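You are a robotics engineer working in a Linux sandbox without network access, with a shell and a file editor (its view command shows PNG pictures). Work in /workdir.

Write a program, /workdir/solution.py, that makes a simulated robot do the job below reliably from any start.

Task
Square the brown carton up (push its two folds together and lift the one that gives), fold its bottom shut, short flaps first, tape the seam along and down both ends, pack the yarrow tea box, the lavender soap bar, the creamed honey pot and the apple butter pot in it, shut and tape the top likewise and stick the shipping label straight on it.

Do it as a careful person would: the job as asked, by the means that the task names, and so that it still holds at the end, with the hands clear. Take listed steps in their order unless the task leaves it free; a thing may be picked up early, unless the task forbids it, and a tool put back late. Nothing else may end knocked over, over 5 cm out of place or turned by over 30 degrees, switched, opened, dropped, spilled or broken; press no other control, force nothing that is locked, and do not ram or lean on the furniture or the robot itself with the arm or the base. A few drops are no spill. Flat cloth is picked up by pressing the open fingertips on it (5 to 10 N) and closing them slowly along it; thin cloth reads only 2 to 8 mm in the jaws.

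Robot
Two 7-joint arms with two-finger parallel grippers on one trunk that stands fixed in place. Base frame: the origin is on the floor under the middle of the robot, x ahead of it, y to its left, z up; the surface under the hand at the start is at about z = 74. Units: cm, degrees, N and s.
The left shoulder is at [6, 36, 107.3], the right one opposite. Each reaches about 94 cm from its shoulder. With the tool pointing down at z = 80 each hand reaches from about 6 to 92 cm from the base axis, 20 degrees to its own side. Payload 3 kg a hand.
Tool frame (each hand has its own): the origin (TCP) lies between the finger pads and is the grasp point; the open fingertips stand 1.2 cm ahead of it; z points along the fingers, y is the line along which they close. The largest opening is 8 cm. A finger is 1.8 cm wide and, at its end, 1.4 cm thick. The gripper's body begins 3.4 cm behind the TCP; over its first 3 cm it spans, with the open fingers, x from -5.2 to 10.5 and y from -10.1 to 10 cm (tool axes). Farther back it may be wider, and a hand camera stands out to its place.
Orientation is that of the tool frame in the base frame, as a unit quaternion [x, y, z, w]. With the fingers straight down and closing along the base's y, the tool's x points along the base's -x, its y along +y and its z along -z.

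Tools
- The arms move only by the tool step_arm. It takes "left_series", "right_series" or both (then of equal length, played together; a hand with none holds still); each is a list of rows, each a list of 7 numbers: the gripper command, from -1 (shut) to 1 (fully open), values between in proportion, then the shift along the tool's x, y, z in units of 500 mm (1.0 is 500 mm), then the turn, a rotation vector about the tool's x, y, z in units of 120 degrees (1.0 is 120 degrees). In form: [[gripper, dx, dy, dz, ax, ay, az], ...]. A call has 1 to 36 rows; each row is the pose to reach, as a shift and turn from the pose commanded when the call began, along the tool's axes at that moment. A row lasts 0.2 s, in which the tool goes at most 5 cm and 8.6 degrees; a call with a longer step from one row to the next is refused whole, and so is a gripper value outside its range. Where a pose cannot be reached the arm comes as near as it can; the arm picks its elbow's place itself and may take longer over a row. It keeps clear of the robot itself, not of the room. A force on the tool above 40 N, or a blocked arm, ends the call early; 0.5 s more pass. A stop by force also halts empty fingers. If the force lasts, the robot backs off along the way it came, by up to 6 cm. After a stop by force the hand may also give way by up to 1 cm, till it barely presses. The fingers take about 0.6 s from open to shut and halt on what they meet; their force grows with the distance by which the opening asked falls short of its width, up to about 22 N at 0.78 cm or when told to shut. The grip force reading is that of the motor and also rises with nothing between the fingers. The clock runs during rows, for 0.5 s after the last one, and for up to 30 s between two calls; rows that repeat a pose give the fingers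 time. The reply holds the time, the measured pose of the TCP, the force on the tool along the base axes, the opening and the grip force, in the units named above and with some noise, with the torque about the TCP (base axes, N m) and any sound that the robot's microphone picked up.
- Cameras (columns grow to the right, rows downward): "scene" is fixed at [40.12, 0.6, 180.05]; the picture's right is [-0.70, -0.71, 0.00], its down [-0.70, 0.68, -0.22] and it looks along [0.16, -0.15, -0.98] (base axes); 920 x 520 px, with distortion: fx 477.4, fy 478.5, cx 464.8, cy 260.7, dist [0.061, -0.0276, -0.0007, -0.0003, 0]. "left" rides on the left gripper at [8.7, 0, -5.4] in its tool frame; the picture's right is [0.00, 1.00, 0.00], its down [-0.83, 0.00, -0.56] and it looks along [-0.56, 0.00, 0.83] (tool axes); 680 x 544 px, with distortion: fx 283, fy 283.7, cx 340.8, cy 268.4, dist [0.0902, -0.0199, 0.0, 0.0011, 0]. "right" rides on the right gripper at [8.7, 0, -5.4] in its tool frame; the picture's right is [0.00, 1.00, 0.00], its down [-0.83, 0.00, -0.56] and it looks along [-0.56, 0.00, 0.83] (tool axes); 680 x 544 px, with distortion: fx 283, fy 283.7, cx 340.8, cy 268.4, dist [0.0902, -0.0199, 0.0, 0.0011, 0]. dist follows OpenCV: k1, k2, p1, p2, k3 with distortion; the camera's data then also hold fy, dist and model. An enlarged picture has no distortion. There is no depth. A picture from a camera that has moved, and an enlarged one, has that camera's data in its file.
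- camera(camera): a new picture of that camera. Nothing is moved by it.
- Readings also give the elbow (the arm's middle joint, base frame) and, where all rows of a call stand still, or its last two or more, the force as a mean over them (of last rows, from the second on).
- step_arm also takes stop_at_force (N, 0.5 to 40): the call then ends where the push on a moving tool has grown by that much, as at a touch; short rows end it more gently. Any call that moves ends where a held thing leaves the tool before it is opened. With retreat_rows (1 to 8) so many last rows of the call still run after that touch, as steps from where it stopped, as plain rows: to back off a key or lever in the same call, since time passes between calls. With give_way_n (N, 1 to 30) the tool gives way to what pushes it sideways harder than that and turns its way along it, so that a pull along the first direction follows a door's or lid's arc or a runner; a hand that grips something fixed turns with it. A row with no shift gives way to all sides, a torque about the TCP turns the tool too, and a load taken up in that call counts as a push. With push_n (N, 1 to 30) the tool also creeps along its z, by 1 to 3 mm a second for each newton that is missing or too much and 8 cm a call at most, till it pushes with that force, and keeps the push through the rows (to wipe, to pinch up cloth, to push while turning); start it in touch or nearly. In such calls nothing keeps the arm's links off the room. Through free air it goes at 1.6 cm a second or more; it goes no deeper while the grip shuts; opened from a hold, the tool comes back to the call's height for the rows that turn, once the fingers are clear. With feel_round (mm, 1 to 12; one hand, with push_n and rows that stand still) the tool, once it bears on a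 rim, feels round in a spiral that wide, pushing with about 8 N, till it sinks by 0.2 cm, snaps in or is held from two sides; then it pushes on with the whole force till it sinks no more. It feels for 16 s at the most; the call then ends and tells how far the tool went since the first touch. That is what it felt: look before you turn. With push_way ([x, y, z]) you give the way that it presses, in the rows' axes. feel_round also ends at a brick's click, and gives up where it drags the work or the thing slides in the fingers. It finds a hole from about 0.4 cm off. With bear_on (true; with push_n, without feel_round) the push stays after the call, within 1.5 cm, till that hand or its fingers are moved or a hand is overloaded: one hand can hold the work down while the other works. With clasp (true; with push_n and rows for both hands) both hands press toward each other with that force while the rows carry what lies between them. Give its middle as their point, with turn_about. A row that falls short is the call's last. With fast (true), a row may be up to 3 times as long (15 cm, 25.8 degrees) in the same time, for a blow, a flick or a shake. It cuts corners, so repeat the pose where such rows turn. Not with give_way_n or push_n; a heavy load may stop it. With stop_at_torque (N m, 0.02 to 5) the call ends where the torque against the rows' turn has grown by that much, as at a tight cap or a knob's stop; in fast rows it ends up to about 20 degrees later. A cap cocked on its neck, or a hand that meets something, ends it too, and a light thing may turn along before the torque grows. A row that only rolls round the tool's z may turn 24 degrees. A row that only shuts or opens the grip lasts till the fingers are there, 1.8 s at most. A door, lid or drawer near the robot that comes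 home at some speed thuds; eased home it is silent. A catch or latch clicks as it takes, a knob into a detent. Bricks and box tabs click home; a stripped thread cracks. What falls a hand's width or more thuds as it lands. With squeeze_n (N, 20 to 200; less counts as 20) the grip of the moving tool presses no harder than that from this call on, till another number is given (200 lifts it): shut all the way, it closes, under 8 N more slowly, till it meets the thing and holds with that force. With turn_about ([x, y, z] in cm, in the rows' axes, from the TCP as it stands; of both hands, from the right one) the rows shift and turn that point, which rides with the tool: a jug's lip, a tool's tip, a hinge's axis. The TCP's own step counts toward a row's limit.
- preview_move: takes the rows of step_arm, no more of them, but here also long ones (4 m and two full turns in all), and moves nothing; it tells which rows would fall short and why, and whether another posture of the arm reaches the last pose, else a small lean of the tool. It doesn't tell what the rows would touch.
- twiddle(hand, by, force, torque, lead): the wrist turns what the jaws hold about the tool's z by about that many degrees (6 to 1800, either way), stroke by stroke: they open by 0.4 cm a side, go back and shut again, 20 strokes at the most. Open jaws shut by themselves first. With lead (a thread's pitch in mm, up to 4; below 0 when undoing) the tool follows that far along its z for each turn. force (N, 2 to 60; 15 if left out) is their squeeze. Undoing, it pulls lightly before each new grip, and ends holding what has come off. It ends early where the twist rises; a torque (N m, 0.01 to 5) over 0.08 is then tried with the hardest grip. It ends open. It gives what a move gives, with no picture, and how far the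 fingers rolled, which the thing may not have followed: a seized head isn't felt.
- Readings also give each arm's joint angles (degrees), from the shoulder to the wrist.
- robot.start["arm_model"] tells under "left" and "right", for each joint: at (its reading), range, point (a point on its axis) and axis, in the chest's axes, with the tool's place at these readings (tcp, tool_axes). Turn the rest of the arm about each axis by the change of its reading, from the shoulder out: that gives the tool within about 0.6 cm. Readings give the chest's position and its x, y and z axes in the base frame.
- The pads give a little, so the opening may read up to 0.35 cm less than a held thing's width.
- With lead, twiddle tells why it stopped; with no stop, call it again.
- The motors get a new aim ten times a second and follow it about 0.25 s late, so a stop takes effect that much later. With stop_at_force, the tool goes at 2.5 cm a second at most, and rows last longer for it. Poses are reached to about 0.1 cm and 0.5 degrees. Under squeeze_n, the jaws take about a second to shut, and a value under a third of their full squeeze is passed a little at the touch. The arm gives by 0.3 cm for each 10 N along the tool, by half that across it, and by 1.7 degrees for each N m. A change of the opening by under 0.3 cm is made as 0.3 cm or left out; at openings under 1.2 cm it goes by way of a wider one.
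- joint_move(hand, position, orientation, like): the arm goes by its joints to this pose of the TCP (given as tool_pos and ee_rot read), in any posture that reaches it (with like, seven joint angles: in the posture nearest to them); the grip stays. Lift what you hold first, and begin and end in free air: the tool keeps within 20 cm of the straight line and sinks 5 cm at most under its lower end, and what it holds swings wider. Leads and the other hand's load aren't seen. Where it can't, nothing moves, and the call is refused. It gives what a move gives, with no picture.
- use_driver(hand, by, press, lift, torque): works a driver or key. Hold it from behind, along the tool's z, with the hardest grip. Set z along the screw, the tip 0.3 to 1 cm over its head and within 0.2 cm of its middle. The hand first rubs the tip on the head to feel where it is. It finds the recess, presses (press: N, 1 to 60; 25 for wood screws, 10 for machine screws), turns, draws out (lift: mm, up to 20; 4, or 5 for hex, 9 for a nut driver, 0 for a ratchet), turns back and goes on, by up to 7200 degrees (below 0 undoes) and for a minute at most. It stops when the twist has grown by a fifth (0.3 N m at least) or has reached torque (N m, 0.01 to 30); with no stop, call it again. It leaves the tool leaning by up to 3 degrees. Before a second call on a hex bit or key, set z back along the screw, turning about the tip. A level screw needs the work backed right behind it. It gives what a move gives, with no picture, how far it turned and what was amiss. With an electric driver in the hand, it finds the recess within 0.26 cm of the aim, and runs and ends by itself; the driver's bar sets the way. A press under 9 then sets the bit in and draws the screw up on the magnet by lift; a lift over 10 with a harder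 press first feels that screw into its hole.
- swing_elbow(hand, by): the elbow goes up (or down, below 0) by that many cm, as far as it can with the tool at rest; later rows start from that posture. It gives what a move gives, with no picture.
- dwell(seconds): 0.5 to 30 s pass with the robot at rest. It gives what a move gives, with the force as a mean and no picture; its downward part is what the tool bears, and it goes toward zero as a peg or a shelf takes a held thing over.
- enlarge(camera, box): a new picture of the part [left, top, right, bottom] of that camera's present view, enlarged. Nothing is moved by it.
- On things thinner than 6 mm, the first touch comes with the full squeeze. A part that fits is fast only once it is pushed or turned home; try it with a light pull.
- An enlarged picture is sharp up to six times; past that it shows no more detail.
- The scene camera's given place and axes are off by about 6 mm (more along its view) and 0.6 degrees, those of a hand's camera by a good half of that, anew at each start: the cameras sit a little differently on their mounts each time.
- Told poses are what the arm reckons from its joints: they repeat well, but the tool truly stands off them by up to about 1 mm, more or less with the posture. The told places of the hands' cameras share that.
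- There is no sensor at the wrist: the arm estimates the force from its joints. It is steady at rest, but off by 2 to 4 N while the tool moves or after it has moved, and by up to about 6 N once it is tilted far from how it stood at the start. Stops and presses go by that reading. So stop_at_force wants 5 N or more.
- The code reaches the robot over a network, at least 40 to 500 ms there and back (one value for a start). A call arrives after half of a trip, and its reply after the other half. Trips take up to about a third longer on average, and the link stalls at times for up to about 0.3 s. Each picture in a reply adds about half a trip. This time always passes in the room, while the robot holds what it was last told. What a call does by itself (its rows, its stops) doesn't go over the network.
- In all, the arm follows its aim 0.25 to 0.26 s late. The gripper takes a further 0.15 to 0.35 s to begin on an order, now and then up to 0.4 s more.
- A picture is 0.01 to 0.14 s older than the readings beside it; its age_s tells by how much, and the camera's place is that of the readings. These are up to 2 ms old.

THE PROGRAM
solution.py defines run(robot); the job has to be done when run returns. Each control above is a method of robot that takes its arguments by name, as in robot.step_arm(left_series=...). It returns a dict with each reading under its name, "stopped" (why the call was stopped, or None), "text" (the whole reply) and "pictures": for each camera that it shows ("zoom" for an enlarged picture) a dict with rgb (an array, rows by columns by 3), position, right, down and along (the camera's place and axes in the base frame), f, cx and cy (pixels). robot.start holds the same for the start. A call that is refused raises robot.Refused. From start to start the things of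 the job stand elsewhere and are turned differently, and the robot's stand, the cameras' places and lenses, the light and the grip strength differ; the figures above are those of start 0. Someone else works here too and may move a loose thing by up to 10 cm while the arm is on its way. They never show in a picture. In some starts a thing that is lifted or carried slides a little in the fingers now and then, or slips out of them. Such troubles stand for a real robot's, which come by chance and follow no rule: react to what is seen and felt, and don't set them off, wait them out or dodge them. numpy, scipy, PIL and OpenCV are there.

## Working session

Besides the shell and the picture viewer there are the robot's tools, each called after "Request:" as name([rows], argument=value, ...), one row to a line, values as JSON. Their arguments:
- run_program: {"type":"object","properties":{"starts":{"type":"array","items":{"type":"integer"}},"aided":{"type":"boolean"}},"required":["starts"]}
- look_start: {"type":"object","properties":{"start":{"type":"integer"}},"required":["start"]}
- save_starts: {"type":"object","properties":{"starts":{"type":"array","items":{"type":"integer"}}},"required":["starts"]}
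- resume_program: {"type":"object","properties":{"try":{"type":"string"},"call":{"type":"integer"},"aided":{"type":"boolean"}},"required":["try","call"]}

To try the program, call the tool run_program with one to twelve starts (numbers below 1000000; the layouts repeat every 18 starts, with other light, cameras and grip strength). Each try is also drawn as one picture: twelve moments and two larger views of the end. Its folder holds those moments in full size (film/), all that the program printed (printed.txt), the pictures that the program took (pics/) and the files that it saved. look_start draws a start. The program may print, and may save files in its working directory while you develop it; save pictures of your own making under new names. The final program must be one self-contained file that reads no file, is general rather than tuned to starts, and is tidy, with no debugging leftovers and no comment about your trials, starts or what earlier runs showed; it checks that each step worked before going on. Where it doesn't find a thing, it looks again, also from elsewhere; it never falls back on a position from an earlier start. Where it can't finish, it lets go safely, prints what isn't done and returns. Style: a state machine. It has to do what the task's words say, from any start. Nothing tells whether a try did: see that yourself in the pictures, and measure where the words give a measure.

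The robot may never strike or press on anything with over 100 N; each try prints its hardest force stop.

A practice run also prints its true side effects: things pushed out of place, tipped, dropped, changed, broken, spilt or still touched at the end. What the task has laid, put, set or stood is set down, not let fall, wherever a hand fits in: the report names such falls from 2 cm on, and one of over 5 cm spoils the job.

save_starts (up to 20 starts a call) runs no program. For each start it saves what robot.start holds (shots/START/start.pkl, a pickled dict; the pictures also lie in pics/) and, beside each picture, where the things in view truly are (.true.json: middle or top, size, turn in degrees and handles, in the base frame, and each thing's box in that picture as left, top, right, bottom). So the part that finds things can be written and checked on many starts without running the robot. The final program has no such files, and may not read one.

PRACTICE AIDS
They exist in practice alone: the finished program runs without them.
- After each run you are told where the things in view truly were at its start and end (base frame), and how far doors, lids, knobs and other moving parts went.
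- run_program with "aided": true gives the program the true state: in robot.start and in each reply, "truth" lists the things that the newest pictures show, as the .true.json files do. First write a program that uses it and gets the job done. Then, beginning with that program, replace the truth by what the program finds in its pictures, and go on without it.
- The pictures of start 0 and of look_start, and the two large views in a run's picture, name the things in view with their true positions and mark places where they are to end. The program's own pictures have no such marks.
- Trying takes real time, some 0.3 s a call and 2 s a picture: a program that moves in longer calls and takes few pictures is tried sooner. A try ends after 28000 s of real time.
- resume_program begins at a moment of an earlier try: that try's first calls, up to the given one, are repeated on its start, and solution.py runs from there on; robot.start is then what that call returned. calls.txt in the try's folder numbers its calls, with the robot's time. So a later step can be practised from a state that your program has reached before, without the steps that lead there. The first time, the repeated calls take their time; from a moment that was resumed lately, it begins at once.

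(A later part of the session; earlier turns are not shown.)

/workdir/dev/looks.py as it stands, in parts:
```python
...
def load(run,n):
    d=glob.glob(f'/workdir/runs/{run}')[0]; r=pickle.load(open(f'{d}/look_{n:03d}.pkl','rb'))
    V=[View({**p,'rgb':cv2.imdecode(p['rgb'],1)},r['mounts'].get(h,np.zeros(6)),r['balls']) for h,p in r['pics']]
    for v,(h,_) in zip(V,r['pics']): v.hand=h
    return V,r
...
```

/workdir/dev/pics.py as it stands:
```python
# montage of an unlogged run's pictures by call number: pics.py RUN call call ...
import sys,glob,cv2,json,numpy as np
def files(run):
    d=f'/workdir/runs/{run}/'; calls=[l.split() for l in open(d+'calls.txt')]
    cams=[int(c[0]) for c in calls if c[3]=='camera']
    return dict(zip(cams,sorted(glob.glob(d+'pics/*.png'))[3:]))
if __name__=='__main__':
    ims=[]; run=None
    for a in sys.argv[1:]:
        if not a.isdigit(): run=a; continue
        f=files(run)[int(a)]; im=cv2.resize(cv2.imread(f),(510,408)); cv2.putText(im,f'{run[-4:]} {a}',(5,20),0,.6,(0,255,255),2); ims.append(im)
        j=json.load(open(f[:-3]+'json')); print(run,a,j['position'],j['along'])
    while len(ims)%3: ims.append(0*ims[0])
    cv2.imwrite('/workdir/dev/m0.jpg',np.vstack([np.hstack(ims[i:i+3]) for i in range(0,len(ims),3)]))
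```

```bash
cd /workdir/dev; cat > ends2.py <<'EOF'
# inspect views of unlogged runs: ends2.py RUN RUN ... -> dev/m0.jpg (one row a run: bottom far/near, top far/near, last label view)
import sys,glob,cv2,json,numpy as np
from pics import files
rows=[]
for run in sys.argv[1:]:
    fs=files(run); got=[]
    for call,f in fs.items():
        j=json.load(open(f[:-3]+'json')); p,a=np.array(j['position']),np.array(j['along'])
        for lid in (92.87,84.47):
            for out,h in ((17,15),(12,10)):
                if abs(p[2]-lid-h-5.4)<0.35 and abs(a[2]+0.83)<0.02 and abs(abs(np.degrees(np.arctan2(a[1],a[0]))%180-20))<14:
                    got.append((call,f,lid,out,h,j))
    ims=[]
    for call,f,lid,out,h,j in got[-6:]:
        p,a=np.array(j['position']),np.array(j['along']); d=a*[1,1,0]; d/=np.linalg.norm(d)
        t=p+d*(8.7+out-8); t[2]=lid
        v=t-p; px=(340+283*v@j['right']/(v@a),268+283*v@j['down']/(v@a))
        im=cv2.copyMakeBorder(cv2.imread(f),130,130,130,130,0)[int(px[1]):int(px[1])+260,int(px[0]):int(px[0])+260].copy()
        cv2.putText(im,f'{run[-4:]} {call} {"bot" if lid>90 else "top"}',(5,16),0,.5,(0,255,255),2); ims.append(im)
    print(run,[g[0] for g in got])
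    rows.append(ims)
n=max(map(len,rows))
cv2.imwrite('/workdir/dev/m0.jpg',np.vstack([np.hstack(r+[np.zeros((260,260,3),np.uint8)]*(n-len(r))) for r in rows]))
EOF
python3 ends2.py 079_start1046 079_start1047 079_start1048 079_start1049 079_start1050; cp m0.jpg m1.jpg; python3 ends2.py 079_start1056 079_start1057 079_start1058 079_start1059
```

```text
079_start1046 [360, 378]
079_start1047 [346, 364]
079_start1048 [313, 331]
079_start1049 [396, 414]
079_start1050 [338, 356]
079_start1056 [356, 374]
079_start1057 [372, 390]
079_start1058 [416, 434]
079_start1059 [510, 528]
```

```bash
cd /workdir/dev; python3 - <<'EOF'
import json,numpy as np
from pics import files
for call,f in files('079_start1046').items():
    j=json.load(open(f[:-3]+'json'))
    if 130<call<190 or call>310: print(call,f[-9:],j['position'],j['along'])
EOF
grep -n "def on_lid" -A6 ../src/5_moves.py
```

```text
147 _left.png [53.21, -0.3, 109.31] [0.2982, -0.8323, -0.4674]
148 right.png [47.35, -73.43, 99.87] [0.7425, 0.1253, -0.6579]
157 _left.png [51.81, 28.26, 118.36] [0.1472, -0.5413, -0.8278]
158 right.png [74.53, -16.77, 109.48] [-0.5291, -0.1873, -0.8276]
165 _left.png [31.01, -32.3, 114.44] [0.5308, 0.188, -0.8264]
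166 right.png [51.68, -60.32, 118.42] [0.1449, 0.5434, -0.8268]
170 _left.png [47.05, -1.0, 101.33] [0.3411, -0.9206, -0.19]
171 right.png [63.58, -46.29, 101.38] [-0.3385, 0.9214, -0.1907]
176 _left.png [49.05, -6.74, 109.8] [0.2285, -0.6388, -0.7347]
177 right.png [61.6, -41.48, 109.75] [-0.2292, 0.6416, -0.732]
182 _left.png [50.16, -8.36, 108.44] [0.2491, -0.7164, -0.6516]
183 right.png [60.89, -39.1, 108.37] [-0.2532, 0.7152, -0.6514]
189 _left.png [32.97, -9.7, 106.94] [0.6616, -0.3735, -0.6502]
326 _left.png [53.11, -0.54, 100.72] [0.3154, -0.8266, -0.466]
327 right.png [47.27, -73.4, 99.89] [0.7507, 0.1282, -0.6481]
335 _left.png [51.75, 28.36, 118.37] [0.1438, -0.5436, -0.8269]
336 right.png [74.79, -16.41, 101.07] [-0.5255, -0.201, -0.8267]
340 _left.png [31.6, -33.02, 106.05] [0.5262, 0.2057, -0.8251]
341 right.png [51.67, -60.38, 118.4] [0.1473, 0.5419, -0.8274]
345 _left.png [57.39, 20.99, 95.15] [0.6233, -0.5929, -0.5099]
346 right.png [51.66, -60.38, 118.41] [0.1474, 0.5419, -0.8274]
350 _left.png [57.17, 20.98, 104.1] [0.6285, -0.5878, -0.5093]
351 right.png [51.66, -60.38, 118.41] [0.1474, 0.5419, -0.8274]
353 _left.png [45.53, -13.72, 104.65] [0.7912, -0.3017, -0.532]
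354 right.png [51.66, -60.34, 118.43] [0.1473, 0.5418, -0.8274]
360 _left.png [50.03, -21.29, 105.09] [0.5236, 0.2005, -0.8281]
361 right.png [51.67, -60.34, 118.42] [0.1472, 0.542, -0.8274]
378 _left.png [42.4, -24.25, 105.09] [0.5272, 0.1991, -0.826]
379 right.png [51.66, -60.36, 118.42] [0.1473, 0.5419, -0.8274]
243:def on_lid(carton, ahead, aside, height, R):
244-    return Pose.placing(TIP, carton.at(ahead, aside, carton.lid + height), R)
245-
246-
247-# The gun is taken with the tool pitched; its weight then turns it until its handle rests on the hand's camera.
248-GUN_GRASP, GUN_PITCH, GUN_REST, GUN_JAWS = -3.7, 15.0, 19.0, 4.4
249-ROLLER = np.array([-17.8 * cos(GUN_REST), -3.05, 17.8 * sin(GUN_REST)])
```

```bash
cd /workdir/dev; sed -i 's/abs(p\[2\]-lid-h-5.4)<0.35/abs(p[2]-lid-h-6.6)<0.35/' ends2.py; python3 ends2.py 079_start1046 079_start1047 079_start1048 079_start1049 079_start1050; cp m0.jpg m1.jpg; python3 ends2.py 079_start1056 079_start1057 079_start1058 079_start1059
```

```text
079_start1046 [158, 165, 336, 340]
079_start1047 [149, 155, 323, 327]
079_start1048 [117, 291]
079_start1049 [143, 148, 201, 206, 373, 377]
079_start1050 [138, 144, 312, 316]
079_start1056 [161, 166, 332, 336]
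079_start1057 [172, 179, 348, 352]
079_start1058 [191, 195, 392, 396]
079_start1059 [266, 272, 487, 491]
```

View /workdir/dev/m1.jpg

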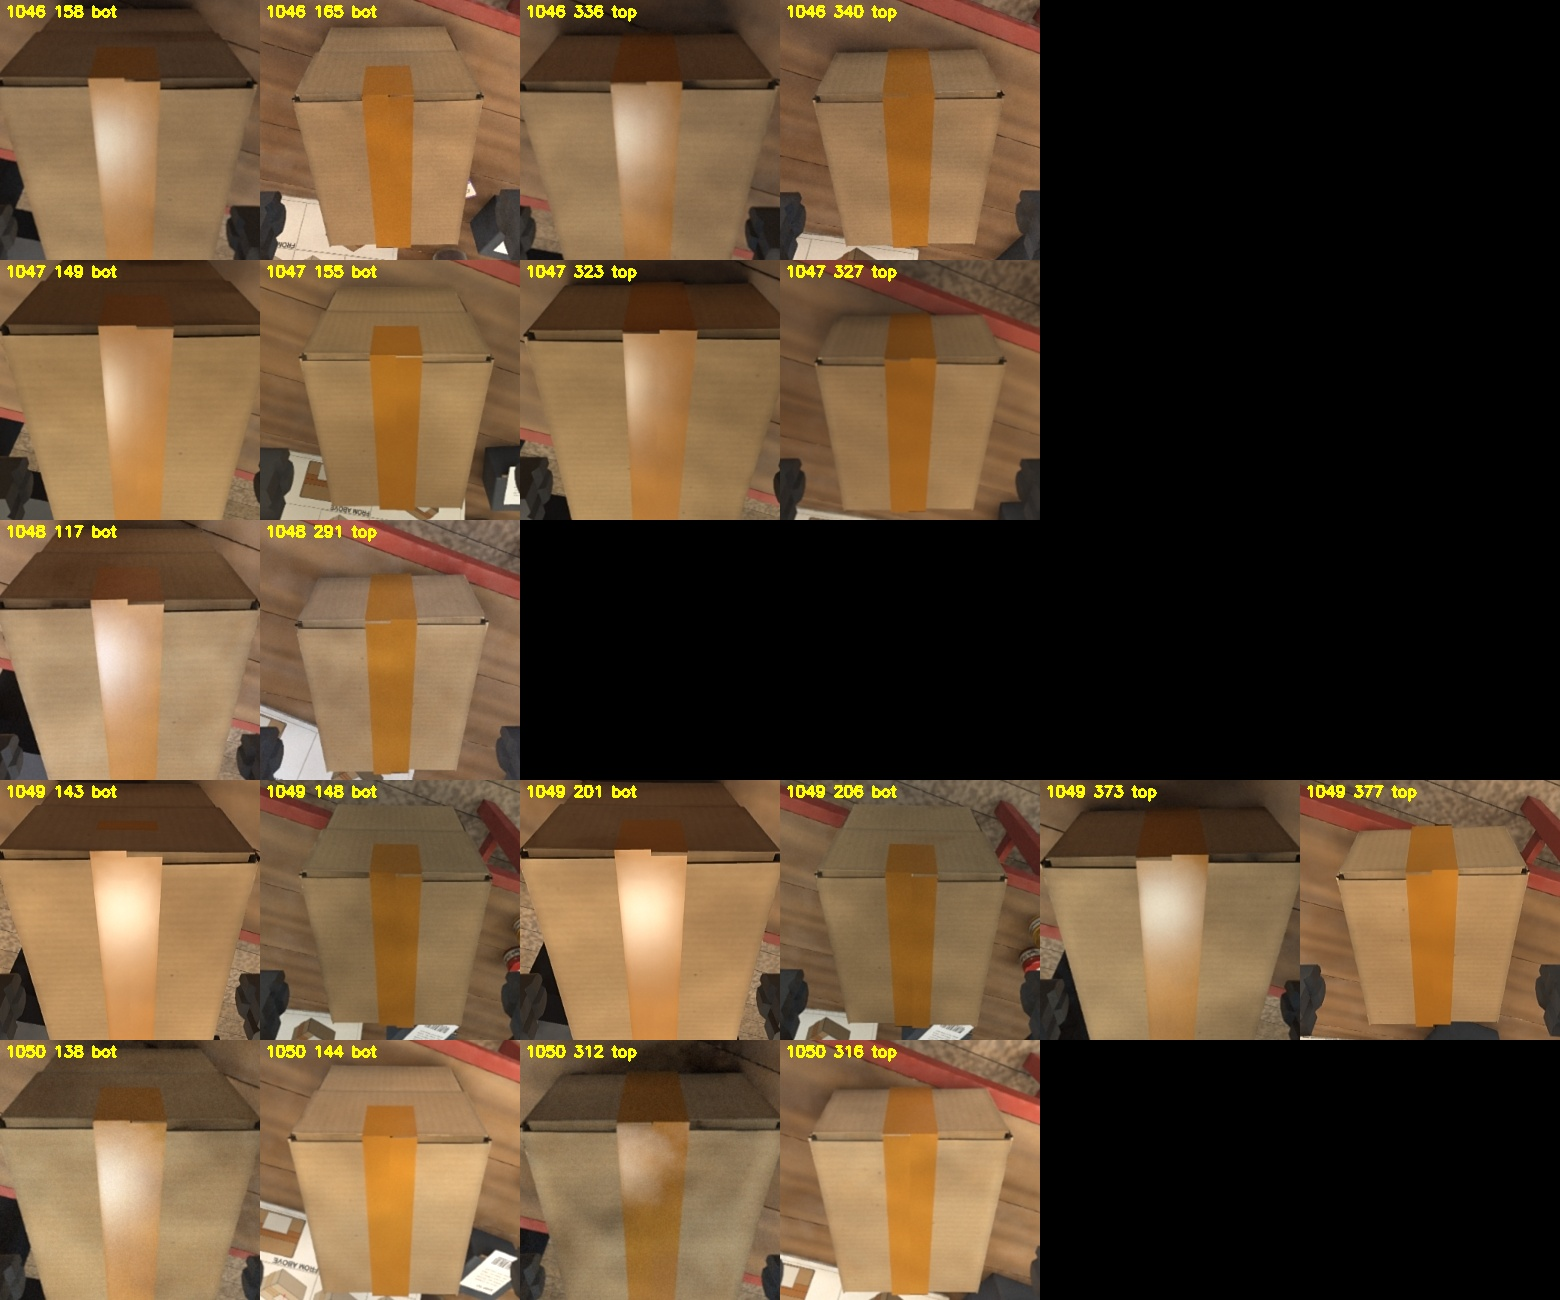

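View /workdir/dev/m0.jpg

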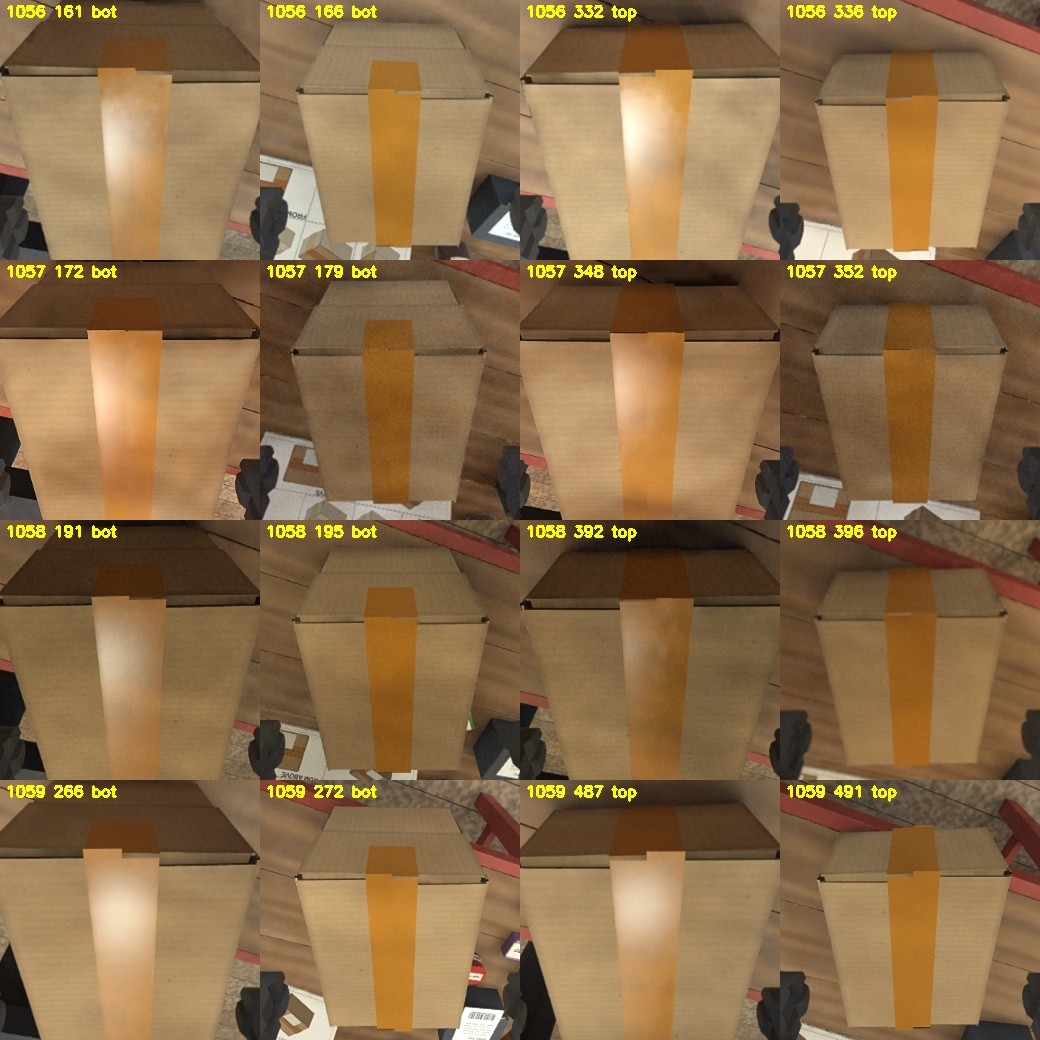

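```bash
cd /workdir/dev; sed -i 's/abs(p\[2\]-lid-h-6.6)<0.35 and abs(a\[2\]+0.83)<0.02/abs(p[2]-lid-h-6.6)<0.9 and abs(a[2]+0.83)<0.08/' ends2.py; python3 ends2.py 079_start1048; cp m0.jpg m1.jpg
cat > inside.py <<'EOF'
# the picture of each run that shows most of the goods inside the carton (by being the last with both hands near the carton before the top is taped)
import sys,glob,cv2,json,numpy as np
from pics import files
ims=[]
for run in sys.argv[1:]:
    fs=files(run); L=[]
    for call,f in fs.items():
        j=json.load(open(f[:-3]+'json')); L.append((call,f,np.array(j['position']),np.array(j['along'])))
    # last look with the right hand over the gun's grip before the end = tape approach; go back three looks
    k=max(i for i,(c,f,p,a) in enumerate(L) if 'right' in f and p[1]<-55 and p[2]<103)
    for i in (k-4,):
        c,f,p,a=L[i]; im=cv2.resize(cv2.imread(f),(476,381)); cv2.putText(im,f'{run[-4:]} {c}',(5,20),0,.6,(0,255,255),2); ims.append(im)
while len(ims)%3: ims.append(0*ims[0])
cv2.imwrite('/workdir/dev/m0.jpg',np.vstack([np.hstack(ims[i:i+3]) for i in range(0,len(ims),3)]))
EOF
python3 inside.py $(cd ../runs; ls -d 079_*)
```

```text
079_start1048 [117, 122, 287, 291]
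```

View /workdir/dev/m1.jpg

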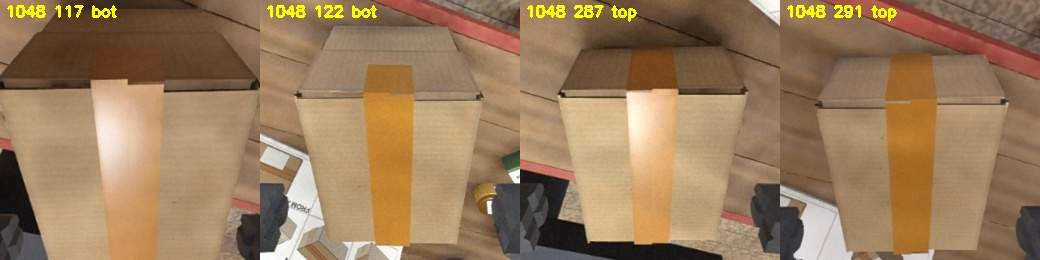

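View /workdir/dev/m0.jpg

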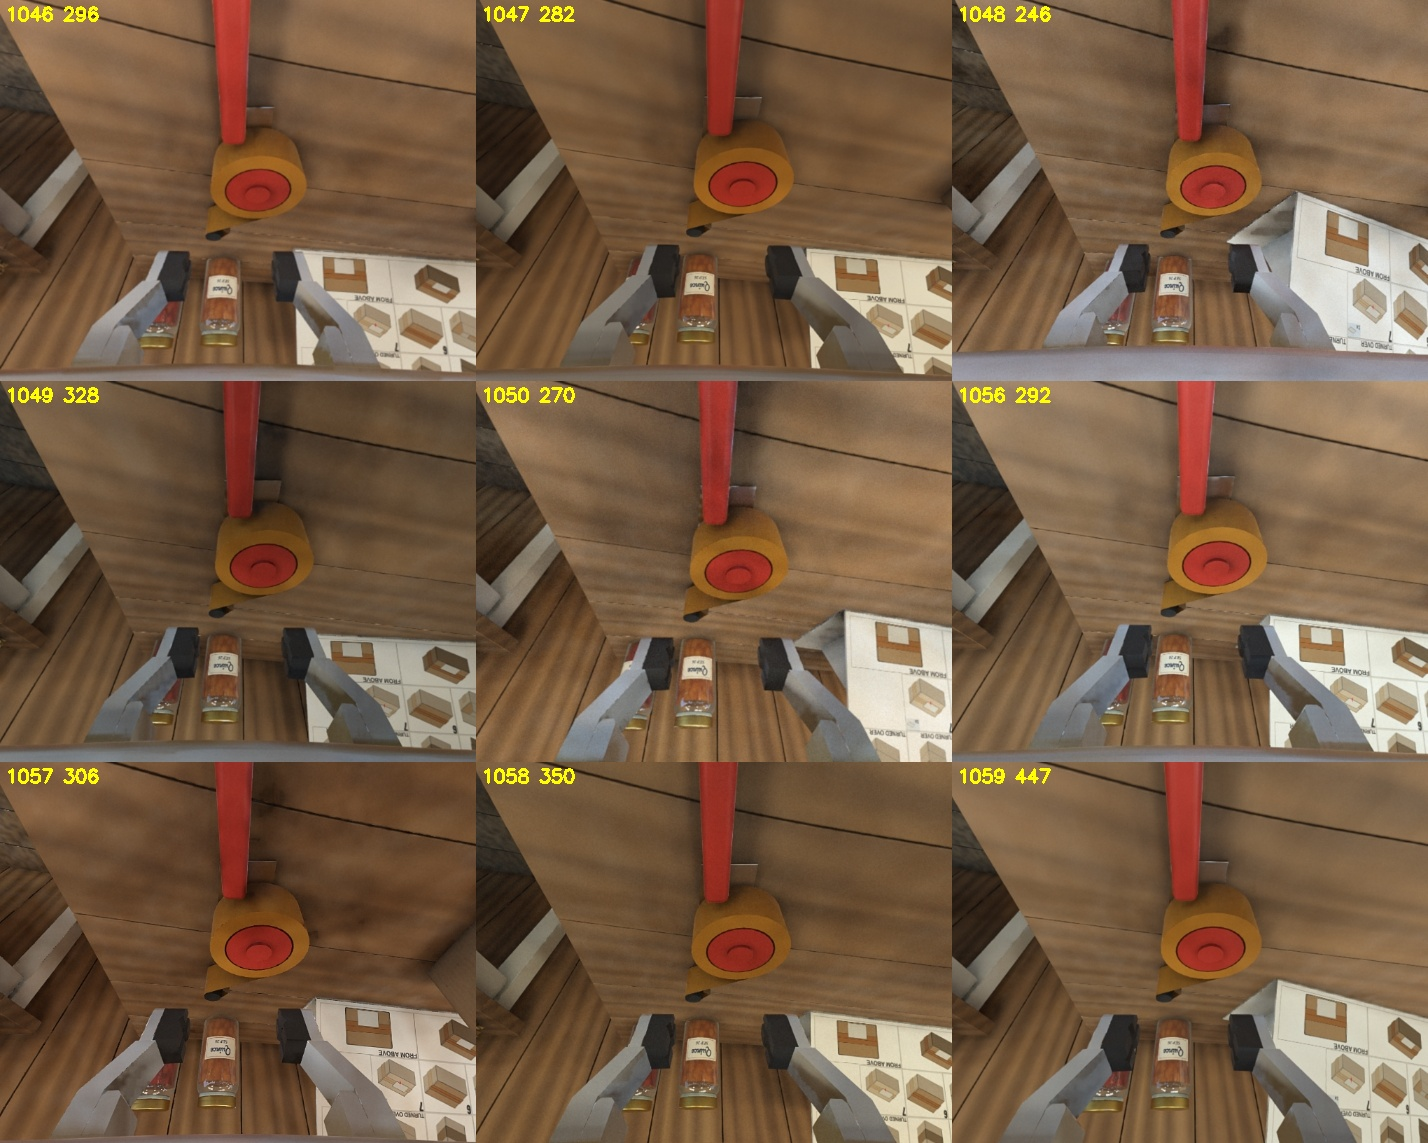

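```bash
cd /workdir/dev; python3 - <<'EOF'
s=open('inside.py').read()
s=s.replace("for i in (k-4,):","k=max(i for i,(c,f,p,a) in enumerate(L[:k-6]) if 'right' in f and p[1]<-55 and p[2]>115)\n    for i in (k-1,):").replace("(476,381)","(400,320)")
open('inside.py','w').write(s)
EOF
python3 inside.py $(cd ../runs; ls -d 079_*)
```

```text
(no output)
```

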